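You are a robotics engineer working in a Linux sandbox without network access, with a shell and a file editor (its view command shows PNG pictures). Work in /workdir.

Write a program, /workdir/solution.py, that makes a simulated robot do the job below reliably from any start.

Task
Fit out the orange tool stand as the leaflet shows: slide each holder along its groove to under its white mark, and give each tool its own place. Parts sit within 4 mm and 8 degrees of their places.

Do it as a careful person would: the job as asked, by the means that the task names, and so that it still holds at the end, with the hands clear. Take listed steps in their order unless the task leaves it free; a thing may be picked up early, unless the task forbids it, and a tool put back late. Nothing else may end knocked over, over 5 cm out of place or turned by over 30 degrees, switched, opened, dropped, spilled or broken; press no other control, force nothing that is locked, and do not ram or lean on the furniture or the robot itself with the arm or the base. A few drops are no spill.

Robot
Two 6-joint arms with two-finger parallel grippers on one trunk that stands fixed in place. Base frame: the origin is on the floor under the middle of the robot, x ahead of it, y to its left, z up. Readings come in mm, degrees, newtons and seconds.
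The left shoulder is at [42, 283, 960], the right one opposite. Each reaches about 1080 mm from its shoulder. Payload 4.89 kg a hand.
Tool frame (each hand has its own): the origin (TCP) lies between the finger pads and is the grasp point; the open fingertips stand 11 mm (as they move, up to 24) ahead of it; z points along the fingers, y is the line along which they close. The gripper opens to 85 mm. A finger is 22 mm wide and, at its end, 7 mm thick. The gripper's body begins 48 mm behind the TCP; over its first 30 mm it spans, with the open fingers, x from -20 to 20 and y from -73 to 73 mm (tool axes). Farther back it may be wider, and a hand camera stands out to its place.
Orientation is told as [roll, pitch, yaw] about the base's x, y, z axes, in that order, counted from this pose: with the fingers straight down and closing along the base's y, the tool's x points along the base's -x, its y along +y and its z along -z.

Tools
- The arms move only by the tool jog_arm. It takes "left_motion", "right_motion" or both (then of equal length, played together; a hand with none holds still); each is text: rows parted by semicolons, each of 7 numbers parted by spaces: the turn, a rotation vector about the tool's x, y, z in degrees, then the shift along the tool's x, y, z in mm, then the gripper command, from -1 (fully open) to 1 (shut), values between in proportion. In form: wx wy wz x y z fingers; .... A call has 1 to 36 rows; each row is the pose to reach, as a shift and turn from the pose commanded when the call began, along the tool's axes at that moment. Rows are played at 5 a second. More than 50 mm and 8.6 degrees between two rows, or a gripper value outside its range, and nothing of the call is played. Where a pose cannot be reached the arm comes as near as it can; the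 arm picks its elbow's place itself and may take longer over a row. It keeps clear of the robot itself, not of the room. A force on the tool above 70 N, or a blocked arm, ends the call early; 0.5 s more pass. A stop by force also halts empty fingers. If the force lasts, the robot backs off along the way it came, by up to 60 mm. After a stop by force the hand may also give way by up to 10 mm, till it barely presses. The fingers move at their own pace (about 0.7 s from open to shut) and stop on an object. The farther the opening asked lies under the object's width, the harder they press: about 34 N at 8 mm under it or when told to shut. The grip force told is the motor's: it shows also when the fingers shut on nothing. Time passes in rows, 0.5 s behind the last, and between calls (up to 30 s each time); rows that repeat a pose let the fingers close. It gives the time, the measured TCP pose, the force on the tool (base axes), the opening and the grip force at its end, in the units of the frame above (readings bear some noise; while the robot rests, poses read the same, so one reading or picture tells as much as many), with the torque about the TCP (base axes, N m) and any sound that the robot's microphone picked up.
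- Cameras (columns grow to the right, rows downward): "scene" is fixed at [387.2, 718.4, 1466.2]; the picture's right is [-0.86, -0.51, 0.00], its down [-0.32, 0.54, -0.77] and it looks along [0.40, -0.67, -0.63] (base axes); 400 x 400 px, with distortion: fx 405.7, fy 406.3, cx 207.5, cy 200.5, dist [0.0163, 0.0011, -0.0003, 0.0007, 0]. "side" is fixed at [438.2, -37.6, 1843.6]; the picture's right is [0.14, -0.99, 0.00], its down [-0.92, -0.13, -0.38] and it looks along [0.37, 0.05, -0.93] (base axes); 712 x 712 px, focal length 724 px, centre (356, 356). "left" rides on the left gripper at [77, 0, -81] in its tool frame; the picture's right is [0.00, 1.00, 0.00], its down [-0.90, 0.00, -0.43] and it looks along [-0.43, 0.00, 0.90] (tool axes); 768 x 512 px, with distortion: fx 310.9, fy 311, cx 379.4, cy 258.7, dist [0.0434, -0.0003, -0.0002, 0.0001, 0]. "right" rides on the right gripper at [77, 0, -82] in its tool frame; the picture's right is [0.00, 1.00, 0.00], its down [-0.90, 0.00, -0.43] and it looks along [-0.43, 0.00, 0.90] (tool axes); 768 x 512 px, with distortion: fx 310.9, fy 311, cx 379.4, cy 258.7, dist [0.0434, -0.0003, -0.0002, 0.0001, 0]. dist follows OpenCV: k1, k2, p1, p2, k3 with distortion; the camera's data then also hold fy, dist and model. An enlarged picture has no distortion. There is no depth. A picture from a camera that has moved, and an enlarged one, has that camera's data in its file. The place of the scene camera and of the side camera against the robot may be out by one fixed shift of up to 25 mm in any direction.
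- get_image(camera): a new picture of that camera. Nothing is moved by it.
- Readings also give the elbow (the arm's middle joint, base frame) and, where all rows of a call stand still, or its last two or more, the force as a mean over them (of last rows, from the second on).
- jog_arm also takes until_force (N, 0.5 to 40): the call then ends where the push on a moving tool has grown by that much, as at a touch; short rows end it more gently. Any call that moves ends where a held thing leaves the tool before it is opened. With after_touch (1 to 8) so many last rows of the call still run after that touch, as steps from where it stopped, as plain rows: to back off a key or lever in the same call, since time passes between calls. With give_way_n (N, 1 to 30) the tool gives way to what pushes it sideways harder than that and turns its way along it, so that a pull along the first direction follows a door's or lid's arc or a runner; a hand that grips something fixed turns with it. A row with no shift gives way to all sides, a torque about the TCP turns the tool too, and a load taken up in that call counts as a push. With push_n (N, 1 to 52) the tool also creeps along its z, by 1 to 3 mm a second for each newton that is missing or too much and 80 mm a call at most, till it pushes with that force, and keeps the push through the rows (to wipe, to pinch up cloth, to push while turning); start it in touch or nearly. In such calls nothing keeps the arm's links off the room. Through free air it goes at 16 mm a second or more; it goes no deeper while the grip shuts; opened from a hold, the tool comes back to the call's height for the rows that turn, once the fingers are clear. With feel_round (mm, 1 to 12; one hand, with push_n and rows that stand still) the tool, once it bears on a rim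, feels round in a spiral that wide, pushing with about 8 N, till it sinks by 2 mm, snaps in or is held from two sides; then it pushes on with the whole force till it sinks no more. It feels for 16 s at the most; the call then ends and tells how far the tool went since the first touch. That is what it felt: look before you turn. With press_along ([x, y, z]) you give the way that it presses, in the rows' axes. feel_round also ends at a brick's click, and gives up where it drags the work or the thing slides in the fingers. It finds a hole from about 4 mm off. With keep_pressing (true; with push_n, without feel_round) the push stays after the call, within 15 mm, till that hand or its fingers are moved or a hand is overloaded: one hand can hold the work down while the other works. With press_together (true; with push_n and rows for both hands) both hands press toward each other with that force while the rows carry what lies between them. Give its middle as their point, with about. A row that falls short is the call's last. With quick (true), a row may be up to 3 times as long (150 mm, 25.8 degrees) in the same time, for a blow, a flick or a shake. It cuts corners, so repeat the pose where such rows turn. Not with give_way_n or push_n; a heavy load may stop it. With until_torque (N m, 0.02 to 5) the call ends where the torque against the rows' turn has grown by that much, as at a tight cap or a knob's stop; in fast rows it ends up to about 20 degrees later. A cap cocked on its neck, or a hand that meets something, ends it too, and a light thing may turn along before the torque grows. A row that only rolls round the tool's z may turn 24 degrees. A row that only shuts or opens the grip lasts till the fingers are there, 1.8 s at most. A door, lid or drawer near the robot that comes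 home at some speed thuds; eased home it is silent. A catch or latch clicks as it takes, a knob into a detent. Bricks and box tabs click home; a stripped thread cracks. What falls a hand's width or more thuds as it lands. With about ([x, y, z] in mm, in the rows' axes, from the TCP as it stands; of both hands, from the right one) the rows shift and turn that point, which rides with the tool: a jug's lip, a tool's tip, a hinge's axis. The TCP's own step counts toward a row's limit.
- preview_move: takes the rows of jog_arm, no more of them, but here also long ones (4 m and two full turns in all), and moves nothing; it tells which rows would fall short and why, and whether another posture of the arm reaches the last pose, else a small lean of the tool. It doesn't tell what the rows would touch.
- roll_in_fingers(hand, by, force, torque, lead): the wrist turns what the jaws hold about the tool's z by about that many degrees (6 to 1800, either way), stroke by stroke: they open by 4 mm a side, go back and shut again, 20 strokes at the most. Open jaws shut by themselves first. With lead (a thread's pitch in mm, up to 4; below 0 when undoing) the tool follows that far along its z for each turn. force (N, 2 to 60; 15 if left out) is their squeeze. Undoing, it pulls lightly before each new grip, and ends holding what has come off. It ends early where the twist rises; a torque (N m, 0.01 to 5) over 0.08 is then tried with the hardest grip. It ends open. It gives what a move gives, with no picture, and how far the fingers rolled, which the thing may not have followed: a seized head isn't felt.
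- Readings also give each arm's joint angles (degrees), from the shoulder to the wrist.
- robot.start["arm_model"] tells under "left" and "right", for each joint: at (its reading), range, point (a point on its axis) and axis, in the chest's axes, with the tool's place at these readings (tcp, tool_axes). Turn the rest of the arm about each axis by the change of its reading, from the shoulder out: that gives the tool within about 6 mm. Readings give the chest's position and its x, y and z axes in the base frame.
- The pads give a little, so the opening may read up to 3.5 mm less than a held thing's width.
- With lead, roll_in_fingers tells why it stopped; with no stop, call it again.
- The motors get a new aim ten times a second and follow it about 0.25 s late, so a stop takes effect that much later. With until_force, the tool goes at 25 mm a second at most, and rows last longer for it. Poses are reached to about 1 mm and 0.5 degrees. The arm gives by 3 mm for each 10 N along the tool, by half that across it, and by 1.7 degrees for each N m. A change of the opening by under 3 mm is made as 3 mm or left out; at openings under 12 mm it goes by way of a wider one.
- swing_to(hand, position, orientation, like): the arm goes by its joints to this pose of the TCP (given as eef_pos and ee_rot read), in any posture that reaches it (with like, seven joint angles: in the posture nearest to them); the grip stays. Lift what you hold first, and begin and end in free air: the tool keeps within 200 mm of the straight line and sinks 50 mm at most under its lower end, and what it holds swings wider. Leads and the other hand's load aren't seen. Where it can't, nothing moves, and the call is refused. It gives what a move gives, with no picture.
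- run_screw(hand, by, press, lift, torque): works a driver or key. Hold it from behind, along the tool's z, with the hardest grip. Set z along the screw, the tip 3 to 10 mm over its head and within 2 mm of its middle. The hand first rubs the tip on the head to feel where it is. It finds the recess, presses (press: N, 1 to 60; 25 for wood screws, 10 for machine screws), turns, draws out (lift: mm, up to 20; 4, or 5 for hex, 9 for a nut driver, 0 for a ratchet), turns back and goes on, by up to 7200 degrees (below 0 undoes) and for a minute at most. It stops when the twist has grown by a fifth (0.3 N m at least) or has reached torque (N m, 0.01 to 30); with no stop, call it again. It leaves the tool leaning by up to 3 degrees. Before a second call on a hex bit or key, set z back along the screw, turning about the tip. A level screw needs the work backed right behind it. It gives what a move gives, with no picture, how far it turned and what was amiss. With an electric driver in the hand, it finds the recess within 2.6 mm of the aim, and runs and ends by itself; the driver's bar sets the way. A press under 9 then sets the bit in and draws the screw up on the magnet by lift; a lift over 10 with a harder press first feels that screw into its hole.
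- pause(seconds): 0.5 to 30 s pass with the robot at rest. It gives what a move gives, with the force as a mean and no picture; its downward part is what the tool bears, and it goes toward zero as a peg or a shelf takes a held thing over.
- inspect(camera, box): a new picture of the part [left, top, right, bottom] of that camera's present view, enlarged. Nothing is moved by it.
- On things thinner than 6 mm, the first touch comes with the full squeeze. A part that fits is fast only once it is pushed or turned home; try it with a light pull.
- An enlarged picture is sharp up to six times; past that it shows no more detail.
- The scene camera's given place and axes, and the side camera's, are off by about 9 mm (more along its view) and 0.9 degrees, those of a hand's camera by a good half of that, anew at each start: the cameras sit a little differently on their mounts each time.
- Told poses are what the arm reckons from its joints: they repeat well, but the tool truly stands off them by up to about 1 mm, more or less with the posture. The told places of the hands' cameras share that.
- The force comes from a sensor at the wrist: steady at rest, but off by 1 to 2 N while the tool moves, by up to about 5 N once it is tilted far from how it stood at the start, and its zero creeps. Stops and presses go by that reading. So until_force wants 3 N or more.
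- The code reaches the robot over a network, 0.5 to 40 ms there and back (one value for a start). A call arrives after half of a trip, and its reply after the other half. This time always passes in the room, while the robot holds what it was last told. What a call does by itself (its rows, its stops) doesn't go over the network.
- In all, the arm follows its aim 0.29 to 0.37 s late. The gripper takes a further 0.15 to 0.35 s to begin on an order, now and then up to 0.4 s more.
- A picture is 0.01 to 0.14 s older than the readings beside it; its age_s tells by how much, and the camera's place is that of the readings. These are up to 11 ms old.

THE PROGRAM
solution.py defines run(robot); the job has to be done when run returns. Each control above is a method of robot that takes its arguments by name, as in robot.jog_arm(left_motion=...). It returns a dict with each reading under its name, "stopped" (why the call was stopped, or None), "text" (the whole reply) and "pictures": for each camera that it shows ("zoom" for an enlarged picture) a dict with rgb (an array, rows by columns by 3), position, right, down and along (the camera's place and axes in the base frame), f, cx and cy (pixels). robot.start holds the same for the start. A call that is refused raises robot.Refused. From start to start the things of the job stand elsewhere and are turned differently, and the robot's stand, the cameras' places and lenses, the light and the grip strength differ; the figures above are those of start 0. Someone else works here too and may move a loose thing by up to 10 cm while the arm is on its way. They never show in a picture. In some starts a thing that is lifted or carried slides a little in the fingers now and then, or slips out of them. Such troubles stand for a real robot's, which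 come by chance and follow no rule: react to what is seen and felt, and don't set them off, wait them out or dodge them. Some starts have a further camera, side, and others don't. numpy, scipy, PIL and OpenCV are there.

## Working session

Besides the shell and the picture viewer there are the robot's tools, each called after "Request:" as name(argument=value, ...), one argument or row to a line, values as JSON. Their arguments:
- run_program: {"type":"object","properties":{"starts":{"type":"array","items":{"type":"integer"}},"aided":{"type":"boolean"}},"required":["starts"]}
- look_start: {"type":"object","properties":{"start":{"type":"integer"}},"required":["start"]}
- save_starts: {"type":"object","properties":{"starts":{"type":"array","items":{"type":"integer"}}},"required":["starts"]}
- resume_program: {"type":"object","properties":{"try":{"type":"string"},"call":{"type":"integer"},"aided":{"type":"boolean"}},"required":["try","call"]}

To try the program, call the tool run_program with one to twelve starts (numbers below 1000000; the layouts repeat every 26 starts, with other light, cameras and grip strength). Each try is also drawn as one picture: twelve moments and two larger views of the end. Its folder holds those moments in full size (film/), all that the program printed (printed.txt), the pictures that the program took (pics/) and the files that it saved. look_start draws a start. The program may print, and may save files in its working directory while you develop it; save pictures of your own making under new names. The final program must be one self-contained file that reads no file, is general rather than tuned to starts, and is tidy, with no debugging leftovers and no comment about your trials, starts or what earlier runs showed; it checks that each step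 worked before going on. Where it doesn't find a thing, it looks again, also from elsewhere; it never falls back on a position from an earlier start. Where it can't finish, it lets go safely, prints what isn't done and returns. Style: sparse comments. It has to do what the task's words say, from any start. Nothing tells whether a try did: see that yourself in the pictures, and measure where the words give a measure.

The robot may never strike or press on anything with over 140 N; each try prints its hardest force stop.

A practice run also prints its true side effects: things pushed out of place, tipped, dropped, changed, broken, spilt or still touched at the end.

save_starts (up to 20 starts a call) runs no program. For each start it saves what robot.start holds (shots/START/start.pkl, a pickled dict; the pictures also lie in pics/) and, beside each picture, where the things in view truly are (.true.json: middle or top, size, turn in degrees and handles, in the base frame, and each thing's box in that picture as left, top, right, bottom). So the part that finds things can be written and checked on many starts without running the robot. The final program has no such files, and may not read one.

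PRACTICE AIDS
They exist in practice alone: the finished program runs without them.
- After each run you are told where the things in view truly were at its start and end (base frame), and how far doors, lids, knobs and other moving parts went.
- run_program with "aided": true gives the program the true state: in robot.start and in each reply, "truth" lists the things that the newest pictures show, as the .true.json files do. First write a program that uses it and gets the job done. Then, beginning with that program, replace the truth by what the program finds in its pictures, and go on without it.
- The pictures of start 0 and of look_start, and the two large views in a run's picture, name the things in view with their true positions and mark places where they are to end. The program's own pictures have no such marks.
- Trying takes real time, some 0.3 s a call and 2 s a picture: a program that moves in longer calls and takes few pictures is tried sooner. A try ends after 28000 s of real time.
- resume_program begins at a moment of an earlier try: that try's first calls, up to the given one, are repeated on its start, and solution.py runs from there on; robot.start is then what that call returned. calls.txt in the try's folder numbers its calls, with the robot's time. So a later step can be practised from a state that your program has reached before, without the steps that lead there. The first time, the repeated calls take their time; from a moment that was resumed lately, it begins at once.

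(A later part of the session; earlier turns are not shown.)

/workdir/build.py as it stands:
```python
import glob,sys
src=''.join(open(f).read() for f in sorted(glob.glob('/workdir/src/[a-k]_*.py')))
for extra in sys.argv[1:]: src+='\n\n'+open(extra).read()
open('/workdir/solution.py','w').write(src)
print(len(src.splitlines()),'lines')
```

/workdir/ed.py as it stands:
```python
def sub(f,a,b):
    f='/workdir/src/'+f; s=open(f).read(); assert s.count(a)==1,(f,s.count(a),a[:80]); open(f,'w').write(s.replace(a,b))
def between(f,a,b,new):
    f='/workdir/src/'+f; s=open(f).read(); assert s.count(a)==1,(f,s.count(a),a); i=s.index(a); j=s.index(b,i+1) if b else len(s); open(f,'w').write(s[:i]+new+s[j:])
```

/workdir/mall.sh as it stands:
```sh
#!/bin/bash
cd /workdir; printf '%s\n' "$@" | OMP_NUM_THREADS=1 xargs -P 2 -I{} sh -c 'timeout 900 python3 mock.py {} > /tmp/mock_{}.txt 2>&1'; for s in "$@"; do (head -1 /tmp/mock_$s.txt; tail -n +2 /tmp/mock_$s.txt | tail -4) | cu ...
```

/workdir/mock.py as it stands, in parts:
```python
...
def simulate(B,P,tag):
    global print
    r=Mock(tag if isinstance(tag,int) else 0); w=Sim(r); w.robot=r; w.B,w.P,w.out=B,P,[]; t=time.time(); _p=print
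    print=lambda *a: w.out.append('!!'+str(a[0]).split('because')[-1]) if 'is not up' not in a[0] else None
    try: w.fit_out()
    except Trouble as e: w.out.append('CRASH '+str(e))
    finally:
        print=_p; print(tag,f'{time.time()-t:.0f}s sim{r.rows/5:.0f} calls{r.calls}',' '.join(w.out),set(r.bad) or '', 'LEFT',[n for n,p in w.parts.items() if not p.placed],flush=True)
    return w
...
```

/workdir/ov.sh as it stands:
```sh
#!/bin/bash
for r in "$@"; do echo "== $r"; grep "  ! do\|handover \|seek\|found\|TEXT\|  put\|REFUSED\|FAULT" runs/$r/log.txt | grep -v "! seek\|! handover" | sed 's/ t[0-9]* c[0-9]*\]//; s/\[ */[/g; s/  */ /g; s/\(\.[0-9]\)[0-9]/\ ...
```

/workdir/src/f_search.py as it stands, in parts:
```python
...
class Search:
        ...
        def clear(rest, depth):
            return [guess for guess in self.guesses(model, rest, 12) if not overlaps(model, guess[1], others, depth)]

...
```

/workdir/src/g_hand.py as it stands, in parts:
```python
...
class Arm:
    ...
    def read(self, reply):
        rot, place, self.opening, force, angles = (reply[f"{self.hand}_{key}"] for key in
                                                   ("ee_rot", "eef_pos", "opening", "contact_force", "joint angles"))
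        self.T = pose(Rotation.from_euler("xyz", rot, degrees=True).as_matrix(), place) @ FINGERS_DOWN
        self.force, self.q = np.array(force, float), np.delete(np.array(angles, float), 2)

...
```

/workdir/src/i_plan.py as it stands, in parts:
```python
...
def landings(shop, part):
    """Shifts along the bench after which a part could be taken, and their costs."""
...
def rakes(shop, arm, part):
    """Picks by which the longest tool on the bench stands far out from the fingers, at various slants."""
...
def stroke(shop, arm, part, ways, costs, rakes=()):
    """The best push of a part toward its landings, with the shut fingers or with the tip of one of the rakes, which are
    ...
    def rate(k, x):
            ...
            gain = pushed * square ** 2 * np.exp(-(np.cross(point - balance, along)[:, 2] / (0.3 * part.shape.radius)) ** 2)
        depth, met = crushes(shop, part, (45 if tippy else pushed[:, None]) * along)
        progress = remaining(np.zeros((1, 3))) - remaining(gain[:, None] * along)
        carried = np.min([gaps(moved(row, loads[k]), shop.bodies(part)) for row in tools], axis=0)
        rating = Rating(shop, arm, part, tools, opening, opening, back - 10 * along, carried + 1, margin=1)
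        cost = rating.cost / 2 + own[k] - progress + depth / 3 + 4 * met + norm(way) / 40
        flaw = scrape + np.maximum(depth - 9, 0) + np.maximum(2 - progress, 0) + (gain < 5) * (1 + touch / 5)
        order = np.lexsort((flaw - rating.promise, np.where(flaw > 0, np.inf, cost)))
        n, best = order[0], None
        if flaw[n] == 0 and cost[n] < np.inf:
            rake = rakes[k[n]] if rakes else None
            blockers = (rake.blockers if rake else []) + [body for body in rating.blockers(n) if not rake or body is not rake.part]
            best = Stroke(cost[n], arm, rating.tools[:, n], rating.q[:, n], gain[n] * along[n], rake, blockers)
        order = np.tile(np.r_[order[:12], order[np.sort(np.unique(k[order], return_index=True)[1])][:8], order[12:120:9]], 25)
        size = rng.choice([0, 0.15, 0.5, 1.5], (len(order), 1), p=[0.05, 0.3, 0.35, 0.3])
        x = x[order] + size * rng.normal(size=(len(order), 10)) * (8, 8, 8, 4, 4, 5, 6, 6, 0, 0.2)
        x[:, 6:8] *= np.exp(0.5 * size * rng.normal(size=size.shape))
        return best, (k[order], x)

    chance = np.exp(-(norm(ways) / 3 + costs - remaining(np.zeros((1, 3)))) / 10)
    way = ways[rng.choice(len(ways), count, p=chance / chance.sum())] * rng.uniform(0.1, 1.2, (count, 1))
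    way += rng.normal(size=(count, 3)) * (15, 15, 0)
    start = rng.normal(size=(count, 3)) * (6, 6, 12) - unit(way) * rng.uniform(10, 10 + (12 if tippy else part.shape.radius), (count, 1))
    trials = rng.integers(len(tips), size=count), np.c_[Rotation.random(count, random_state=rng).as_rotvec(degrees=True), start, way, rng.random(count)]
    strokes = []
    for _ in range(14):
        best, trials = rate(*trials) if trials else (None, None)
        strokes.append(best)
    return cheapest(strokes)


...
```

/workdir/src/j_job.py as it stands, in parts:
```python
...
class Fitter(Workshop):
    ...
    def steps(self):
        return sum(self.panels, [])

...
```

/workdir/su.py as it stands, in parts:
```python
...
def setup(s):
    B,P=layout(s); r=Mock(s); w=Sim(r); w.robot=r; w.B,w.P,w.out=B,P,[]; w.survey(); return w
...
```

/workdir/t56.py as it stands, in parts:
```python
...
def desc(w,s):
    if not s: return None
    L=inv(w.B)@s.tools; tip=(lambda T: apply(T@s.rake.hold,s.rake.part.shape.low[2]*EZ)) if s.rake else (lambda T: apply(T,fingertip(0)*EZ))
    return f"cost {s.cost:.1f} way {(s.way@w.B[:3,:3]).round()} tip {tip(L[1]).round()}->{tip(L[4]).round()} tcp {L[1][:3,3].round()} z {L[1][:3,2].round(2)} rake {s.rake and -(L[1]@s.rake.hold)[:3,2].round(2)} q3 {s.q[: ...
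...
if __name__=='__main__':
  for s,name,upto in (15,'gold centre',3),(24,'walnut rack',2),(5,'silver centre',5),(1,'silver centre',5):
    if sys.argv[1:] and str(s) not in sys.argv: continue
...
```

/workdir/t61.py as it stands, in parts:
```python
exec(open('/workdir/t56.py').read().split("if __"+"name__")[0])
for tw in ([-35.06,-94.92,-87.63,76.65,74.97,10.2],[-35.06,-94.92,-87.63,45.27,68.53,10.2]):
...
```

```bash
cd /workdir && cat > t63.py <<'E'
exec(open('/workdir/t56.py').read().split("if __"+"name__")[0])
src=open('/workdir/src/i_plan.py').read()
src=src.replace("        n, best = order[0], None\n","        n, best = order[0], None; TR.append((round(flaw[n],1),round(rating.promise[n],1),int(k[n])))\n").replace("for _ in range(14):","for _ in range(30):")
exec(src); TR=[]
w=setup(1); part=w.parts['silver centre']; w.rng=np.random.default_rng(int(sys.argv[1]))
for st in w.steps[:5]: st.part.T,st.part.placed=st.goal,True
ways,costs=landings(w,part); picks=list(rakes(w,w.left,part))
for k in range(3):
    TR.clear(); t=time.time(); s=stroke(w,w.left,part,ways,costs,picks); print(f'{time.time()-t:.0f}s',desc(w,s)); print(' '.join(f'{a}/{b}/{c}' for a,b,c in TR[::2]))
E
OMP_NUM_THREADS=1 python3 t63.py 1 > /tmp/a.txt & OMP_NUM_THREADS=1 python3 t63.py 2; wait; cat /tmp/a.txt
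```

```text
13s cost 1.4 way [11.  9.  0.] tip [77. 49. 67.]->[91. 60. 67.] tcp [ 79. 195. 107.] z [ 0.59 -0.72 -0.37] rake [-0.12 -0.96 -0.24] q3 18 []
0.0/97.3/5 0.0/116.3/5 5.6/256.0/5 4.2/256.0/5 3.8/256.0/5 3.3/256.0/5 2.5/256.0/5 0.2/256.0/5 0.0/256.0/5 0.0/256.0/5 0.0/256.0/5 0.0/256.0/5 0.0/256.0/5 0.0/256.0/5 0.0/256.0/5
12s cost -9.0 way [-2. 33.  0.] tip [93. 44. 73.]->[91. 63. 73.] tcp [ 80.  79. 221.] z [ 0.66 -0.34 -0.66] rake [-0.02 -0.21 -0.98] q3 20 []
0.0/120.4/5 6.0/256.0/5 1.3/256.0/5 0.0/256.0/5 0.0/256.0/5 0.0/256.0/5 0.0/256.0/5 0.0/256.0/5 0.0/256.0/5 0.0/256.0/5 0.0/256.0/5 0.0/256.0/5 0.0/256.0/5 0.0/256.0/5 0.0/256.0/5
11s cost -8.6 way [-2. 33.  0.] tip [93. 41. 74.]->[91. 64. 74.] tcp [ 80.  80. 221.] z [ 0.66 -0.37 -0.65] rake [-0.02 -0.22 -0.97] q3 18 []
3.5/121.4/5 13.2/256.0/5 7.7/256.0/5 4.6/256.0/5 2.4/256.0/5 0.0/256.0/5 0.0/256.0/5 0.0/256.0/5 0.0/256.0/5 0.0/256.0/5 0.0/256.0/5 0.0/256.0/5 0.0/256.0/5 0.0/256.0/5 0.0/256.0/5
11s cost -8.5 way [ 1. 34.  0.] tip [91. 36. 74.]->[92. 64. 74.] tcp [ 78.  71. 221.] z [ 0.67 -0.33 -0.66] rake [-0.02 -0.2  -0.98] q3 16 []
7.0/118.9/5 5.4/256.0/5 0.0/256.0/5 0.0/256.0/5 0.0/256.0/5 0.0/256.0/5 0.0/256.0/5 0.0/256.0/5 0.0/256.0/5 0.0/256.0/5 0.0/256.0/5 0.0/256.0/5 0.0/256.0/5 0.0/256.0/5 0.0/256.0/5
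14s cost 6.9 way [15.  8.  0.] tip [73. 55. 59.]->[91. 64. 59.] tcp [ 76. 203.  95.] z [ 0.59 -0.73 -0.34] rake [-0.12 -0.97 -0.21] q3 12 ['beech rack']
15.4/117.0/5 6.2/256.0/4 4.9/256.0/4 3.9/256.0/4 2.9/256.0/4 2.2/256.0/4 1.2/256.0/4 0.5/256.0/4 0.3/256.0/4 0.2/256.0/4 0.2/256.0/4 0.1/256.0/4 0.0/256.0/4 0.0/256.0/4 0.0/256.0/4
11s cost -8.9 way [ 0. 34.  0.] tip [92. 42. 74.]->[92. 66. 74.] tcp [ 77.  78. 221.] z [ 0.65 -0.39 -0.65] rake [-0.01 -0.19 -0.98] q3 21 []
3.2/112.2/5 3.1/118.8/5 4.4/256.0/5 3.0/256.0/5 0.4/256.0/5 0.0/256.0/5 0.0/256.0/5 0.0/256.0/5 0.0/256.0/5 0.0/256.0/5 0.0/256.0/5 0.0/256.0/5 0.0/256.0/5 0.0/256.0/5 0.0/256.0/5
```

```bash
cd /workdir && cat > /tmp/e.py <<'E'
from ed import *
sub('i_plan.py', "    for _ in range(14):\n        best, trials", "    for _ in range(28):\n        best, trials")
E
PYTHONPATH=. python3 /tmp/e.py; grep -n "range(28)" src/i_plan.py; W=400 timeout 560 ./mall.sh 0 3 9 18
```

```text
290:    for _ in range(28):
0 56s sim512 calls253 cork:r1 >[-210  -83] outer:r3 >[  32 -392] pocket:r3 cork:r2 walnut:l2 push gold:l2 black:l5 silver:l4 beech:l1 >[-206  339] beech:l2 push blue:l2 green:l4 red:l4 inner:r5 outer:r4 tape:r2 disc:r2 push  LEFT []
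3 37s sim450 calls222 pocket:r3 >[-218 -257] pocket:r4 cork:r3 walnut:l2 push gold:l2 black:l5 silver:l4 beech:l3 push blue:l2 green:l3 red:l3 inner:r5 outer:r5 tape:r2 disc:r2 push  LEFT []
9 63s sim505 calls241 cork:r1 >[-224  -36] pocket:r3 cork:r2 walnut:l3 push gold:l2 black:l5 silver:l16 >[-228  326] silver:l4 beech:l4 push blue:l5 green:l3 red:l3 inner:r5 outer:r4 tape:r2 disc:r2 push  LEFT []
18 106s sim557 calls268 cork:r1 >[-222 -228] pocket:l5 cork:r2 walnut:l1 H:r36 H:l15 f gold:l2 black:l1 >[-161 -268] black:l5 silver:l4 beech:l1 H:r33 H:l13 blue:l2 green:l4 red:l4 inner:l4 outer:l4 tape:l2 disc:l2 push  LEFT []
```

```bash
cd /workdir && cp -r src src_bak_040 && python3 build.py dev_log.py && python3 -c "import ast;ast.parse(open('solution.py').read())" && rm -rf runs/00* runs/01*
```

```text
2569 lines
```

Request:
run_program(
  starts=[105,109,119,128,122,129,113,117,124,104,106,107],
)

```text
start 105: the program ran to its end; ended at 3002 s after 931 calls; force stops 0; side effects: none; picture: runs/040_start105/film.png
truly, at the start (base frame, mm): beech tool rack middle [875.0, 337.0, 766.0], turned -75.0 degrees; walnut centre rack middle [790.0, 277.0, 766.0], turned -89.0 degrees; slatwall peg middle [766.0, -30.0, 763.0], turned -70.0 degrees; slatwall peg middle [870.0, -56.0, 763.0], turned -96.0 degrees; black slatwall pocket middle [754.0, -200.0, 766.0], turned -117.0 degrees; red bradawl middle [911.0, 42.0, 751.0], turned -92.0 degrees; green scriber middle [820.0, 149.0, 751.0], turned -88.0 degrees; blue file middle [824.0, 94.0, 751.0], turned -90.0 degrees; silver cone centre middle [1070.0, 55.0, 780.0], turned 82.0 degrees; black cup centre middle [892.0, 440.0, 779.0], turned -153.0 degrees; gold ring centre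 middle [925.0, 200.0, 782.0], turned -38.0 degrees; small sanding disc middle [883.0, -365.0, 795.0], turned -90.0 degrees; yellow tape roll middle [767.0, -357.0, 752.0], turned 137.0 degrees; small cork block middle [977.0, -313.0, 754.0], turned -6.0 degrees
truly, at the end (base frame, mm): beech tool rack middle [959.0, 160.0, 933.0], turned -90.0 degrees; walnut centre rack middle [959.0, 35.0, 855.0], turned -90.0 degrees; slatwall peg middle [950.0, -74.0, 933.0], turned -90.0 degrees; slatwall peg middle [950.0, -179.0, 933.0], turned -90.0 degrees; black slatwall pocket middle [959.0, -124.0, 777.0], turned -90.0 degrees; red bradawl middle [949.0, 197.0, 936.0], turned 86.0 degrees; green scriber middle [948.0, 160.0, 929.0], turned 89.0 degrees; blue file middle [950.0, 122.0, 924.0], turned 155.0 degrees; silver cone centre middle [951.0, 72.0, 857.0], turned -48.0 degrees; black cup centre middle [950.0, 36.0, 857.0], turned -127.0 degrees; gold ring centre middle [950.0, -3.0, 855.0], turned -38.0 degrees; small sanding disc middle [967.0, -75.0, 916.0], turned 97.0 degrees; yellow tape roll middle [960.0, -178.0, 902.0], turned -91.0 degrees; small cork block middle [958.0, -125.0, 789.0], turned 91.0 degrees

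start 109: the program ran to its end; ended at 1805 s after 614 calls; force stops 0; side effects: none; picture: runs/040_start109/film.png
truly, at the start (base frame, mm): beech tool rack middle [784.0, 411.0, 766.0], turned -83.0 degrees; walnut centre rack middle [987.0, 463.0, 766.0], turned 71.0 degrees; slatwall peg middle [839.0, -38.0, 763.0], turned -72.0 degrees; slatwall peg middle [739.0, -72.0, 763.0], turned -112.0 degrees; black slatwall pocket middle [940.0, -185.0, 766.0], turned 164.0 degrees; red bradawl middle [738.0, 143.0, 751.0], turned -85.0 degrees; green scriber middle [818.0, 274.0, 751.0], turned -72.0 degrees; blue file middle [760.0, 200.0, 751.0], turned -87.0 degrees; black cup centre middle [862.0, 600.0, 779.0], turned -64.0 degrees; gold ring centre middle [889.0, 172.0, 777.0], turned 68.0 degrees; small sanding disc middle [833.0, -265.0, 795.0], turned -90.0 degrees; yellow tape roll middle [906.0, -285.0, 752.0], turned 95.0 degrees; small cork block middle [754.0, -163.0, 754.0], turned -6.0 degrees
truly, at the end (base frame, mm): beech tool rack middle [909.0, 261.0, 933.0], turned -90.0 degrees; walnut centre rack middle [909.0, 134.0, 855.0], turned -90.0 degrees; slatwall peg middle [900.0, -78.0, 933.0], turned -90.0 degrees; slatwall peg middle [900.0, 25.0, 933.0], turned -90.0 degrees; black slatwall pocket middle [909.0, -24.0, 777.0], turned -90.0 degrees; red bradawl middle [898.0, 299.0, 936.0], turned 88.0 degrees; green scriber middle [899.0, 262.0, 929.0], turned 89.0 degrees; blue file middle [901.0, 223.0, 924.0], turned 150.0 degrees; silver cone centre middle [901.0, 172.0, 857.0], turned -78.0 degrees; black cup centre middle [900.0, 135.0, 857.0], turned -147.0 degrees; gold ring centre middle [901.0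, 97.0, 855.0], turned 78.0 degrees; small sanding disc middle [914.0, 26.0, 916.0], turned -97.0 degrees; yellow tape roll middle [911.0, -79.0, 903.0], turned -90.0 degrees; small cork block middle [906.0, -24.0, 789.0], turned -90.0 degrees

start 119: the program ran to its end; ended at 1731 s after 602 calls; force stops 0; side effects: none; picture: runs/040_start119/film.png
truly, at the start (base frame, mm): beech tool rack middle [923.0, -324.0, 766.0], turned -26.0 degrees; walnut centre rack middle [1040.0, -38.0, 766.0], turned 1.0 degrees; slatwall peg middle [592.0, -141.0, 763.0], turned -171.0 degrees; slatwall peg middle [669.0, -15.0, 763.0], turned 164.0 degrees; black slatwall pocket middle [486.0, -23.0, 766.0], turned 101.0 degrees; red bradawl middle [734.0, -44.0, 751.0], turned 175.0 degrees; green scriber middle [893.0, -58.0, 751.0], turned 154.0 degrees; blue file middle [805.0, -125.0, 751.0], turned 175.0 degrees; silver cone centre middle [864.0, -173.0, 780.0], turned -172.0 degrees; black cup centre middle [654.0, -189.0, 779.0], turned 167.0 degrees; gold ring centre middle [1044.0, -150.0, 777.0], turned 113.0 degrees; small sanding disc middle [335.0, -133.0, 795.0], turned -180.0 degrees; yellow tape roll middle [356.0, -281.0, 752.0], turned -65.0 degrees; small cork block middle [402.0, -57.0, 754.0], turned -102.0 degrees; leaflet middle [700.0, -536.0, 1003.0], turned -180.0 degrees
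truly, at the end (base frame, mm): beech tool rack middle [860.0, -208.0, 933.0], turned -180.0 degrees; walnut centre rack middle [735.0, -208.0, 855.0], turned -180.0 degrees; slatwall peg middle [626.0, -200.0, 933.0], turned -180.0 degrees; slatwall peg middle [522.0, -200.0, 933.0], turned -180.0 degrees; black slatwall pocket middle [576.0, -209.0, 777.0], turned -180.0 degrees; red bradawl middle [897.0, -200.0, 936.0], turned 59.0 degrees; green scriber middle [859.0, -200.0, 929.0], turned 59.0 degrees; blue file middle [820.0, -199.0, 924.0], turned 60.0 degrees; silver cone centre middle [773.0, -200.0, 857.0], turned 52.0 degrees; black cup centre middle [735.0, -200.0, 857.0], turned 112.0 degrees; gold ring centre middle [697.0, -200.0, 855.0], turned -154.0 degrees; small sanding disc middle [626.0, -216.0, 916.0], turned -180.0 degrees; yellow tape roll middle [523.0, -208.0, 903.0], turned 2.0 degrees; small cork block middle [575.0, -206.0, 789.0], turned -180.0 degrees; leaflet middle [700.0, -536.0, 1003.0], turned -180.0 degrees

start 128: the program ran to its end; ended at 1757 s after 595 calls; force stops 0; side effects: none; picture: runs/040_start128/film.png
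truly, at the start (base frame, mm): beech tool rack middle [913.0, -76.0, 766.0], turned 45.0 degrees; walnut centre rack middle [1040.0, -297.0, 766.0], turned 51.0 degrees; slatwall peg middle [703.0, -429.0, 763.0], turned -112.0 degrees; slatwall peg middle [560.0, -371.0, 763.0], turned -143.0 degrees; black slatwall pocket middle [572.0, -688.0, 766.0], turned 19.0 degrees; red bradawl middle [712.0, -318.0, 751.0], turned -126.0 degrees; green scriber middle [846.0, -288.0, 751.0], turned -133.0 degrees; blue file middle [755.0, -268.0, 751.0], turned -135.0 degrees; silver cone centre middle [822.0, -182.0, 780.0], turned 171.0 degrees; black cup centre middle [882.0, -476.0, 779.0], turned -114.0 degrees; gold ring centre middle [1050.0, -409.0, 777.0], turned 173.0 degrees; small sanding disc middle [472.0, -635.0, 795.0], turned -135.0 degrees; yellow tape roll middle [496.0, -464.0, 752.0], turned -84.0 degrees; small cork block middle [548.0, -565.0, 754.0], turned -54.0 degrees
truly, at the end (base frame, mm): beech tool rack middle [897.0, -317.0, 933.0], turned -135.0 degrees; walnut centre rack middle [808.0, -406.0, 855.0], turned -135.0 degrees; slatwall peg middle [725.0, -478.0, 933.0], turned -135.0 degrees; slatwall peg middle [653.0, -550.0, 933.0], turned -135.0 degrees; black slatwall pocket middle [696.0, -519.0, 777.0], turned -135.0 degrees; red bradawl middle [916.0, -284.0, 936.0], turned 104.0 degrees; green scriber middle [891.0, -312.0, 929.0], turned 105.0 degrees; blue file middle [865.0, -338.0, 924.0], turned 104.0 degrees; silver cone centre middle [829.0, -373.0, 857.0], turned 82.0 degrees; black cup centre middle [802.0, -400.0, 857.0], turned 69.0 degrees; gold ring centre middle [776.0, -427.0, 855.0], turned 10.0 degrees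; small sanding disc middle [736.0, -489.0, 916.0], turned 45.0 degrees; yellow tape roll middle [659.0, -556.0, 903.0], turned -134.0 degrees; small cork block middle [693.0, -517.0, 789.0], turned -134.0 degrees

start 122: the program ran to its end; ended at 1382 s after 633 calls; force stops 0; side effects: none; picture: runs/040_start122/film.png
truly, at the start (base frame, mm): beech tool rack middle [859.0, 433.0, 766.0], turned -130.0 degrees; walnut centre rack middle [823.0, 554.0, 766.0], turned 57.0 degrees; slatwall peg middle [578.0, 222.0, 763.0], turned -119.0 degrees; slatwall peg middle [520.0, 140.0, 763.0], turned -152.0 degrees; black slatwall pocket middle [639.0, 151.0, 766.0], turned 134.0 degrees; red bradawl middle [641.0, 264.0, 751.0], turned -133.0 degrees; green scriber middle [772.0, 321.0, 751.0], turned -130.0 degrees; blue file middle [682.0, 316.0, 751.0], turned -144.0 degrees; silver cone centre middle [1023.0, 257.0, 780.0], turned 68.0 degrees; black cup centre middle [862.0, 119.0, 779.0], turned 126.0 degrees; gold ring centre middle [805.0, 110.0, 777.0], turned -28.0 degrees; small sanding disc middle [402.0, -69.0, 795.0], turned -135.0 degrees; yellow tape roll middle [326.0, 10.0, 752.0], turned 150.0 degrees; small cork block middle [522.0, -50.0, 754.0], turned -52.0 degrees
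truly, at the end (base frame, mm): beech tool rack middle [825.0, 248.0, 933.0], turned -135.0 degrees; walnut centre rack middle [737.0, 159.0, 855.0], turned -135.0 degrees; slatwall peg middle [655.0, 89.0, 933.0], turned -135.0 degrees; slatwall peg middle [582.0, 16.0, 933.0], turned -135.0 degrees; black slatwall pocket middle [625.0, 46.0, 777.0], turned -135.0 degrees; red bradawl middle [846.0, 281.0, 936.0], turned 45.0 degrees; green scriber middle [819.0, 255.0, 929.0], turned 165.0 degrees; blue file middle [792.0, 228.0, 924.0], turned 105.0 degrees; silver cone centre middle [757.0, 193.0, 857.0], turned 42.0 degrees; black cup centre middle [731.0, 166.0, 857.0], turned 41.0 degrees; gold ring centre middle [705.0, 139.0, 855.0], turned -162.0 degrees; small sanding disc middle [665.0, 78.0, 916.0], turned -135.0 degrees; yellow tape roll middle [590.0, 11.0, 902.0], turned 44.0 degrees; small cork block middle [622.0, 49.0, 789.0], turned 45.0 degrees

start 129: the program ran to its end; ended at 1328 s after 471 calls; force stops 3, the hardest at 70 N; side effects: none; picture: runs/040_start129/film.png
truly, at the start (base frame, mm): beech tool rack middle [942.0, -536.0, 766.0], turned 29.0 degrees; walnut centre rack middle [927.0, -343.0, 766.0], turned 98.0 degrees; slatwall peg middle [632.0, -254.0, 763.0], turned 176.0 degrees; slatwall peg middle [543.0, -302.0, 763.0], turned -152.0 degrees; black slatwall pocket middle [282.0, -261.0, 766.0], turned 163.0 degrees; red bradawl middle [685.0, -388.0, 751.0], turned -180.0 degrees; green scriber middle [825.0, -365.0, 751.0], turned -168.0 degrees; blue file middle [749.0, -332.0, 751.0], turned 180.0 degrees; silver cone centre middle [1101.0, -250.0, 780.0], turned 164.0 degrees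; black cup centre middle [925.0, -251.0, 779.0], turned -37.0 degrees; gold ring centre middle [1056.0, -593.0, 777.0], turned 140.0 degrees; small sanding disc middle [285.0, -383.0, 795.0], turned -180.0 degrees; yellow tape roll middle [413.0, -590.0, 752.0], turned 99.0 degrees; small cork block middle [374.0, -254.0, 754.0], turned -95.0 degrees; leaflet middle [648.0, -774.0, 1003.0], turned -180.0 degrees
truly, at the end (base frame, mm): beech tool rack middle [809.0, -458.0, 933.0], turned -180.0 degrees; walnut centre rack middle [685.0, -458.0, 855.0], turned -180.0 degrees; slatwall peg middle [576.0, -450.0, 933.0], turned -180.0 degrees; slatwall peg middle [473.0, -450.0, 933.0], turned -180.0 degrees; black slatwall pocket middle [526.0, -459.0, 777.0], turned -180.0 degrees; red bradawl middle [847.0, -449.0, 936.0], turned 57.0 degrees; green scriber middle [808.0, -450.0, 929.0], turned 61.0 degrees; blue file middle [772.0, -450.0, 924.0], turned 60.0 degrees; silver cone centre middle [723.0, -449.0, 857.0], turned 31.0 degrees; black cup centre middle [685.0, -449.0, 857.0], turned -109.0 degrees; gold ring centre middle [646.0, -450.0, 855.0], turned 60.0 degrees; small sanding disc middle [575.0, -465.0, 916.0], turned -179.0 degrees; yellow tape roll middle [472.0, -459.0, 902.0], turned -178.0 degrees; small cork block middle [526.0, -454.0, 788.0], turned 0.0 degrees; leaflet middle [649.0, -782.0, 1003.0], turned 180.0 degrees

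start 113: the program ran to its end; ended at 1298 s after 480 calls; force stops 0; side effects: none; picture: runs/040_start113/film.png
truly, at the start (base frame, mm): beech tool rack middle [756.0, 267.0, 766.0], turned 78.0 degrees; walnut centre rack middle [690.0, 393.0, 766.0], turned 166.0 degrees; slatwall peg middle [799.0, -20.0, 763.0], turned -109.0 degrees; slatwall peg middle [763.0, -128.0, 763.0], turned -113.0 degrees; black slatwall pocket middle [653.0, -225.0, 766.0], turned 163.0 degrees; red bradawl middle [713.0, 51.0, 751.0], turned -90.0 degrees; green scriber middle [703.0, 154.0, 751.0], turned -84.0 degrees; blue file middle [702.0, 99.0, 751.0], turned -91.0 degrees; silver cone centre middle [954.0, 86.0, 780.0], turned -6.0 degrees; black cup centre middle [689.0, 267.0, 779.0], turned -77.0 degrees; gold ring centre middle [953.0, 407.0, 777.0], turned 65.0 degrees; small sanding disc middle [783.0, -365.0, 795.0], turned -90.0 degrees; yellow tape roll middle [665.0, -360.0, 752.0], turned -43.0 degrees; small cork block middle [850.0, -296.0, 754.0], turned 28.0 degrees
truly, at the end (base frame, mm): beech tool rack middle [859.0, 159.0, 933.0], turned -90.0 degrees; walnut centre rack middle [859.0, 34.0, 855.0], turned -90.0 degrees; slatwall peg middle [850.0, -74.0, 933.0], turned -90.0 degrees; slatwall peg middle [850.0, -179.0, 933.0], turned -90.0 degrees; black slatwall pocket middle [859.0, -124.0, 777.0], turned -90.0 degrees; red bradawl middle [848.0, 198.0, 936.0], turned 88.0 degrees; green scriber middle [849.0, 160.0, 929.0], turned 88.0 degrees; blue file middle [851.0, 121.0, 924.0], turned 90.0 degrees; silver cone centre middle [850.0, 71.0, 857.0], turned -56.0 degrees; black cup centre middle [850.0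, 34.0, 857.0], turned -144.0 degrees; gold ring centre middle [850.0, -4.0, 855.0], turned 43.0 degrees; small sanding disc middle [865.0, -75.0, 916.0], turned -92.0 degrees; yellow tape roll middle [860.0, -180.0, 903.0], turned 88.0 degrees; small cork block middle [856.0, -124.0, 789.0], turned -90.0 degrees

start 117: the program ran to its end; ended at 1134 s after 454 calls; force stops 0; side effects: none; picture: runs/040_start117/film.png
truly, at the start (base frame, mm): beech tool rack middle [856.0, 347.0, 766.0], turned -82.0 degrees; walnut centre rack middle [766.0, 262.0, 766.0], turned 91.0 degrees; slatwall peg middle [771.0, -85.0, 763.0], turned -76.0 degrees; slatwall peg middle [830.0, -158.0, 763.0], turned -92.0 degrees; black slatwall pocket middle [935.0, -169.0, 766.0], turned 27.0 degrees; red bradawl middle [829.0, -20.0, 751.0], turned -86.0 degrees; green scriber middle [813.0, 133.0, 751.0], turned -112.0 degrees; blue file middle [797.0, 45.0, 751.0], turned -87.0 degrees; silver cone centre middle [893.0, -98.0, 780.0], turned 122.0 degrees; black cup centre middle [874.0, 225.0, 779.0], turned 141.0 degrees; gold ring centre middle [1029.0, 204.0, 777.0], turned -160.0 degrees; small sanding disc middle [883.0, -415.0, 795.0], turned -90.0 degrees; yellow tape roll middle [790.0, -262.0, 752.0], turned -117.0 degrees; small cork block middle [950.0, -307.0, 754.0], turned 30.0 degrees
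truly, at the end (base frame, mm): beech tool rack middle [959.0, 109.0, 933.0], turned -90.0 degrees; walnut centre rack middle [959.0, -16.0, 855.0], turned -90.0 degrees; slatwall peg middle [950.0, -228.0, 933.0], turned -90.0 degrees; slatwall peg middle [950.0, -124.0, 933.0], turned -90.0 degrees; black slatwall pocket middle [959.0, -174.0, 777.0], turned -90.0 degrees; red bradawl middle [950.0, 146.0, 936.0], turned 90.0 degrees; green scriber middle [949.0, 108.0, 929.0], turned 90.0 degrees; blue file middle [949.0, 71.0, 924.0], turned 150.0 degrees; silver cone centre middle [950.0, 21.0, 857.0], turned 83.0 degrees; black cup centre middle [950.0, -16.0, 857.0], turned 85.0 degrees; gold ring centre middle [950.0, -54.0, 855.0], turned -96.0 degrees; small sanding disc middle [966.0, -125.0, 916.0], turned -90.0 degrees; yellow tape roll middle [960.0, -228.0, 902.0], turned 91.0 degrees; small cork block middle [956.0, -174.0, 789.0], turned -89.0 degrees

start 124: the program did not end by itself; ended at 77 s after 33 calls; force stops 0; side effects: none; picture: runs/040_start124/film.png
truly, at the start (base frame, mm): beech tool rack middle [753.0, 380.0, 766.0], turned -89.0 degrees; walnut centre rack middle [673.0, 418.0, 766.0], turned -99.0 degrees; slatwall peg middle [661.0, 31.0, 763.0], turned -102.0 degrees; slatwall peg middle [715.0, -98.0, 763.0], turned -69.0 degrees; black slatwall pocket middle [936.0, -81.0, 766.0], turned 77.0 degrees; red bradawl middle [708.0, 98.0, 751.0], turned -88.0 degrees; green scriber middle [699.0, 225.0, 751.0], turned -86.0 degrees; blue file middle [696.0, 156.0, 751.0], turned -95.0 degrees; silver cone centre middle [899.0, 455.0, 780.0], turned -80.0 degrees; black cup centre middle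 [782.0, 281.0, 779.0], turned -111.0 degrees; gold ring centre middle [724.0, 288.0, 777.0], turned 19.0 degrees; small sanding disc middle [783.0, -315.0, 795.0], turned -90.0 degrees; yellow tape roll middle [678.0, -319.0, 752.0], turned -109.0 degrees; small cork block middle [897.0, -276.0, 754.0], turned 2.0 degrees
truly, at the end (base frame, mm): beech tool rack middle [753.0, 380.0, 766.0], turned -89.0 degrees; walnut centre rack middle [673.0, 418.0, 766.0], turned -99.0 degrees; slatwall peg middle [661.0, 31.0, 763.0], turned -102.0 degrees; slatwall peg middle [715.0, -98.0, 763.0], turned -69.0 degrees; black slatwall pocket middle [936.0, -81.0, 766.0], turned 77.0 degrees; red bradawl middle [708.0, 98.0, 751.0], turned -88.0 degrees; green scriber middle [699.0, 225.0, 751.0], turned -86.0 degrees; blue file middle [696.0, 156.0, 751.0], turned -95.0 degrees; silver cone centre middle [899.0, 455.0, 780.0], turned -80.0 degrees; black cup centre middle [782.0, 281.0, 779.0], turned -111.0 degrees; gold ring centre middle [724.0, 288.0, 777.0], turned 19.0 degrees; small sanding disc middle [783.0, -315.0, 795.0], turned -90.0 degrees; yellow tape roll middle [678.0, -319.0, 752.0], turned -109.0 degrees; small cork block middle [897.0, -276.0, 754.0], turned 2.0 degrees; walnut segment middle [660.0, 564.0, 751.0], turned -87.0 degrees; walnut segment middle [718.0, 564.0, 751.0], turned -91.0 degrees

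start 104: the program ran to its end; ended at 1348 s after 534 calls; force stops 0; side effects: none; picture: runs/040_start104/film.png
truly, at the start (base frame, mm): beech tool rack middle [761.0, 350.0, 766.0], turned -112.0 degrees; walnut centre rack middle [638.0, 398.0, 766.0], turned 64.0 degrees; slatwall peg middle [663.0, 13.0, 763.0], turned -105.0 degrees; slatwall peg middle [796.0, -136.0, 763.0], turned -85.0 degrees; black slatwall pocket middle [702.0, -225.0, 766.0], turned -130.0 degrees; red bradawl middle [812.0, -36.0, 751.0], turned -111.0 degrees; green scriber middle [733.0, 206.0, 751.0], turned -90.0 degrees; blue file middle [739.0, 140.0, 751.0], turned -95.0 degrees; silver cone centre middle [685.0, 251.0, 780.0], turned 176.0 degrees; black cup centre middle [904.0, 298.0, 779.0], turned 125.0 degrees; gold ring centre middle [770.0, 451.0, 777.0], turned 123.0 degrees; small sanding disc middle [783.0, -365.0, 795.0], turned -90.0 degrees; yellow tape roll middle [656.0, -357.0, 752.0], turned 137.0 degrees; small cork block middle [842.0, -245.0, 754.0], turned 3.0 degrees; walnut segment middle [660.0, 514.0, 751.0], turned -87.0 degrees; walnut segment middle [718.0, 514.0, 751.0], turned -91.0 degrees
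truly, at the end (base frame, mm): beech tool rack middle [859.0, 160.0, 933.0], turned -90.0 degrees; walnut centre rack middle [859.0, 35.0, 855.0], turned -90.0 degrees; slatwall peg middle [850.0, -179.0, 933.0], turned -90.0 degrees; slatwall peg middle [850.0, -75.0, 933.0], turned -90.0 degrees; black slatwall pocket middle [859.0, -124.0, 777.0], turned -90.0 degrees; red bradawl middle [849.0, 198.0, 936.0], turned 90.0 degrees; green scriber middle [850.0, 161.0, 929.0], turned 90.0 degrees; blue file middle [851.0, 123.0, 924.0], turned 91.0 degrees; silver cone centre middle [849.0, 73.0, 857.0], turned 129.0 degrees; black cup centre middle [850.0, 35.0, 857.0], turned 140.0 degrees; gold ring centre middle [850.0, -2.0, 855.0], turned 126.0 degrees; small sanding disc middle [865.0, -75.0, 916.0], turned -92.0 degrees; yellow tape roll middle [859.0, -179.0, 902.0], turned 154.0 degrees; small cork block middle [857.0, -124.0, 789.0], turned 91.0 degrees

start 106: the program ran to its end; ended at 1009 s after 469 calls; force stops 0; side effects: none; picture: runs/040_start106/film.png
truly, at the start (base frame, mm): beech tool rack middle [757.0, 454.0, 766.0], turned -82.0 degrees; walnut centre rack middle [661.0, 457.0, 766.0], turned -79.0 degrees; slatwall peg middle [804.0, -25.0, 763.0], turned -77.0 degrees; slatwall peg middle [739.0, 62.0, 763.0], turned -71.0 degrees; black slatwall pocket middle [903.0, -183.0, 766.0], turned 162.0 degrees; red bradawl middle [703.0, 129.0, 751.0], turned -90.0 degrees; green scriber middle [722.0, 275.0, 751.0], turned -78.0 degrees; blue file middle [727.0, 193.0, 751.0], turned -97.0 degrees; silver cone centre middle [645.0, 341.0, 780.0], turned -92.0 degrees; black cup centre middle [836.0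, 37.0, 779.0], turned 176.0 degrees; gold ring centre middle [912.0, 366.0, 777.0], turned 4.0 degrees; small sanding disc middle [783.0, -265.0, 795.0], turned -90.0 degrees; yellow tape roll middle [687.0, -226.0, 752.0], turned -31.0 degrees; small cork block middle [720.0, -105.0, 754.0], turned 13.0 degrees
truly, at the end (base frame, mm): beech tool rack middle [859.0, 260.0, 933.0], turned -90.0 degrees; walnut centre rack middle [859.0, 134.0, 855.0], turned -90.0 degrees; slatwall peg middle [850.0, -78.0, 933.0], turned -90.0 degrees; slatwall peg middle [850.0, 25.0, 933.0], turned -90.0 degrees; black slatwall pocket middle [859.0, -26.0, 777.0], turned -90.0 degrees; red bradawl middle [849.0, 298.0, 936.0], turned 89.0 degrees; green scriber middle [849.0, 261.0, 929.0], turned 89.0 degrees; blue file middle [851.0, 222.0, 924.0], turned 150.0 degrees; silver cone centre middle [850.0, 171.0, 857.0], turned -176.0 degrees; black cup centre middle [849.0, 134.0, 857.0], turned 123.0 degrees; gold ring centre middle [851.0, 96.0, 855.0], turned 85.0 degrees; small sanding disc middle [866.0, 26.0, 916.0], turned 89.0 degrees; yellow tape roll middle [859.0, -78.0, 903.0], turned 91.0 degrees; small cork block middle [856.0, -26.0, 789.0], turned -89.0 degrees

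start 107: the program ran to its end; ended at 1100 s after 416 calls; force stops 0; side effects: none; picture: runs/040_start107/film.png
truly, at the start (base frame, mm): beech tool rack middle [813.0, 301.0, 766.0], turned 87.0 degrees; walnut centre rack middle [695.0, 327.0, 766.0], turned 76.0 degrees; slatwall peg middle [773.0, -46.0, 763.0], turned -94.0 degrees; slatwall peg middle [752.0, -163.0, 763.0], turned -74.0 degrees; black slatwall pocket middle [1025.0, -265.0, 766.0], turned 84.0 degrees; red bradawl middle [751.0, 37.0, 751.0], turned -84.0 degrees; green scriber middle [747.0, 190.0, 751.0], turned -74.0 degrees; blue file middle [801.0, 109.0, 751.0], turned -97.0 degrees; silver cone centre middle [907.0, 219.0, 780.0], turned -150.0 degrees; black cup centre middle [967.0, 371.0, 779.0], turned -164.0 degrees; gold ring centre middle [787.0, 438.0, 777.0], turned -73.0 degrees; small sanding disc middle [833.0, -365.0, 795.0], turned -90.0 degrees; yellow tape roll middle [710.0, -362.0, 752.0], turned 3.0 degrees; small cork block middle [826.0, -258.0, 754.0], turned 9.0 degrees
truly, at the end (base frame, mm): beech tool rack middle [909.0, 161.0, 933.0], turned -90.0 degrees; walnut centre rack middle [909.0, 36.0, 855.0], turned -90.0 degrees; slatwall peg middle [900.0, -178.0, 933.0], turned -90.0 degrees; slatwall peg middle [900.0, -75.0, 933.0], turned -90.0 degrees; black slatwall pocket middle [909.0, -126.0, 777.0], turned -90.0 degrees; red bradawl middle [898.0, 200.0, 936.0], turned 89.0 degrees; green scriber middle [899.0, 161.0, 929.0], turned 89.0 degrees; blue file middle [900.0, 123.0, 924.0], turned 151.0 degrees; silver cone centre middle [900.0, 73.0, 857.0], turned 170.0 degrees; black cup centre middle [900.0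, 36.0, 857.0], turned 129.0 degrees; gold ring centre middle [901.0, -2.0, 855.0], turned -88.0 degrees; small sanding disc middle [916.0, -75.0, 916.0], turned 90.0 degrees; yellow tape roll middle [908.0, -178.0, 903.0], turned -89.0 degrees; small cork block middle [905.0, -125.0, 789.0], turned -90.0 degrees
```

```bash
cd /workdir; ls runs/040_start124; cat runs/040_start124/printed.txt | tail; tail -8 runs/040_start124/log.txt; tail -3 runs/040_start124/calls.txt | cut -c1-200; dmesg 2>/dev/null | tail -5; free -m; for r in runs/040_*; do echo $r $(cat $r/printed.txt | head -3) $(stat -c '%y' $r/v001.pkl $r/log.txt | cut -c12-19 | tr '\n' ' ') $(tail -1 $r/log.txt); done
```

```text
calls.txt
film
film.png
log.txt
pics
printed.txt
solution.py
v001.pkl
v002.pkl
v003.pkl
v004.pkl
v005.pkl
v006.pkl
v007.pkl
v008.pkl
v009.pkl
v010.pkl
v011.pkl
v012.pkl
v013.pkl
v014.pkl
[17 t39 c5]    look 7 l
[19 t44 c6]    look 8 l
[21 t48 c6]    look 9 l
[24 t57 c6]    look 10 r
[27 t65 c7]    look 11 l
[29 t69 c7]    look 12 l
[31 t73 c7]    look 13 l
[33 t77 c7]    look 14 l
31 73.0 s inspect
32 76.8 s jog_arm
33 76.8 s inspect
               total        used        free      shared  buff/cache   available
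Mem:            3984         387        2962          13         873        3597
Swap:              0           0           0
runs/040_start104 08:08:36 08:42:46 [534 t1348 c167] end
runs/040_start105 08:09:38 09:31:09 [931 t3002 c1006] end
runs/040_start106 08:09:40 08:36:34 [469 t1009 c149] end
runs/040_start107 08:09:05 08:37:42 [416 t1100 c127] end
runs/040_start109 08:09:39 08:56:29 [613 t1805 c424] end
runs/040_start113 08:09:07 08:42:46 [480 t1298 c162] end
runs/040_start117 08:09:07 08:38:59 [454 t1134 c128] end
runs/040_start119 08:09:08 08:58:00 [601 t1731 c443] end
runs/040_start122 08:08:39 08:47:05 [633 t1382 c255] end
runs/040_start124 08:09:40 08:11:03 [33 t77 c7] look 14 l
runs/040_start128 08:08:37 08:53:35 [595 t1757 c376] end
runs/040_start129 08:08:42 08:42:24 [471 t1328 c168] end
```

```bash
cd /workdir && ./ov.sh $(ls runs | grep ^040); grep -n "TEXT\|force on\|blocked\|stopped on" runs/040_start129/log.txt | cut -c1-220
```

```text
== 040_start104
51 put cork block [680 -79 752];68 put inner peg [717 87 761];226 put beech rack [686 -123 764 ];421 found tape [-149 -326 26 ];
== 040_start105
54 put cork block [1053 -375 753];198 put blue tool [778 317 750 ];216 found silver centre [91 56 0];235 found blue tool [-200 325 11];258 put blue tool [784 288 750 ];348 found silver centre [86 84 4];375 put blue tool [833 427 750];457 found silver centre [98 78 10];460 !blue tool has moved;488 put blue tool [787 356 750 ];575 found silver centre [93 131 11];600 put blue tool [788 294 750 ];609 found silver centre [98 151 10];634 put blue tool [790 359 750 ];642 found silver centre [96 309 10];674 handover left;686 handover right;
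== 040_start106
53 put black centre [650 38 778];69 put outer peg [669 -25 762];86 put pocket [652 -128 764];128 put outer peg [711 357 762];
== 040_start107
55 put pocket [716 -246 765];
== 040_start109
49 put pocket [708 -286 765];110 put walnut rack [722 -177 765];162 put gold centre [760 5 777];232 put blue tool [762 -292 750];240 found silver centre [51 173 9];256 found silver centre [50 175 10];265 !fingers missed the silver centre;276 found silver centre [63 141 5];290 found silver centre [53 163 10];304 found silver centre [51 171 10];307 !silver centre is gone;318 found silver centre [51 171 10];345 put blue tool [825 550 750];354 found silver centre [24 243 11];366 REFUSED swing_to it found no way there; nothing moved {'hand': 'left', 'position': [84;366 !wrist did not swing over;373 put silver centre [741 41 751];
== 040_start113
49 put cork block [653 -27 753];190 put silver centre [682 363 779];229 put beech rack [677 276 765];
== 040_start117
56 put cork block [759 -433 753];72 put pocket [812 -347 765];227 handover left;
== 040_start119
95 put silver centre [401 -6 779];105 handover left;117 handover right;178 put blue tool [442 -58 749];187 found gold centre [-130 434 6];205 put outer peg [624 -7 762];216 REFUSED swing_to it found no way there; nothing moved {'hand': 'left', 'position': [79;216 !wrist did not swing over;223 put blue tool [352 -43 749];252 put blue tool [457 -92 749];263 found gold centre [-139 396 6];288 put blue tool [808 -96 749];296 found gold centre [-118 365 6];313 put green tool [534 -10 749];388 handover right;
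== 040_start122
63 put cork block [418 133 753];118 handover left;130 handover right;142 !walnut rack is held the wrong way;150 put walnut rack [437 96 795];223 put black centre [720 437 778];273 handover left;285 handover right;355 found green tool [-101 175 10];365 !fingers missed the green tool;375 found green tool [-92 156 10];384 !fingers missed the green tool;394 found green tool [-74 155 11];
== 040_start124

== 040_start128
58 !cork block has moved;78 put cork block [589 -797 753];123 put blue tool [397 -591 750];133 found walnut rack [29 330 -0 ];144 handover right;156 handover left;203 !fingers missed the gold centre;214 found gold centre [152 204 0];221 !fingers missed the gold centre;233 found gold centre [153 204 0 ];240 !fingers missed the gold centre;252 found gold centre [153 203 0];268 put gold centre [705 -215 777];339 handover right;351 handover left;
== 040_start129
50 put cork block [444 -254 753];106 handover right;119 handover left;156 TEXT the right forearm leant on something, up to 6 N;166 put gold centre [995 -296 776];237 handover right;251 handover left;395 !arm was stopped on its way;399 !arm was stopped on its way;
59:[48 t149 c60]    jog l 3 F [0.4 0.7 0.2] op 49.9 stopped in row 12 (left hand): the force on the tool changed by as muc 
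108:[91 t251 c63]    jog l 3 F [3.  0.9 1.5] op 49.9 stopped in row 7 (left hand): the force on the tool changed by as much 
172:[156 t446 c88]    TEXT the right forearm leant on something, up to 6 N
181:[164 t493 c105]    jog r 3 F [0.8 0.2 0.8] op 24.9 stopped in row 14 (right hand): the force on the tool changed by as mu 
199:[182 t544 c108]    jog r 3 F [ 1.4 -0.2  2.4] op 24.9 stopped in row 5 (right hand): the force on the tool changed by as muc 
221:[203 t601 c111]    jog r 3 F [2.4 0.3 2.4] op 21.5 stopped in row 6 (right hand): the force on the tool changed by as muc 
243:[223 t646 c114]    jog r 3 F [ 1.9 -0.4  3. ] op 24.1 stopped in row 7 (right hand): the force on the tool changed by as muc 
316:[299 t912 c140]    jog r 3 F [ 2.3 -1.3  1.5] op 24.9 stopped in row 5 (right hand): the force on the tool changed by as muc 
338:[320 t960 c142]    jog r 3 F [ 2.6 -1.6  1.4] op 24.9 stopped in row 6 (right hand): the force on the tool changed by as muc 
360:[342 t1008 c143]    jog r 3 F [ 2.4 -1.4  1.8] op 24.9 stopped in row 7 (right hand): the force on the tool changed by as muc 
430:[395 t1156 c151]    jog r None F [-0.3  0.1  0. ] op 85.3 stopped in row 14 (right hand): the force on the tool passed its limit 
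431:[395 t1156 c151]   ! take the arm was stopped on its way
432:[395 t1156 c151]   ! do the arm was stopped on its way
439:[399 t1172 c154]    jog r None F [-0.2 -0.4  0.7] op 85.3 stopped in row 4 (right hand): the force on the tool passed its limit  
440:[399 t1172 c154]   ! take the arm was stopped on its way
441:[399 t1172 c154]   ! do the arm was stopped on its way
451:[405 t1188 c156]    jog r None F [-0.1  1.   0.3] op 85.3 stopped in row 2 (right hand): the force on the tool passed its limit  
464:[417 t1219 c157]    jog r 3 F [ 3.2 -2.   1.9] op 74.8 stopped in row 11 (right hand): the force on the tool changed by as mu 
486:[436 t1262 c162]    jog r 3 F [0.1 0.  1.2] op 11.9 stopped in row 5 (right hand): the force on the tool changed by as muc 
```

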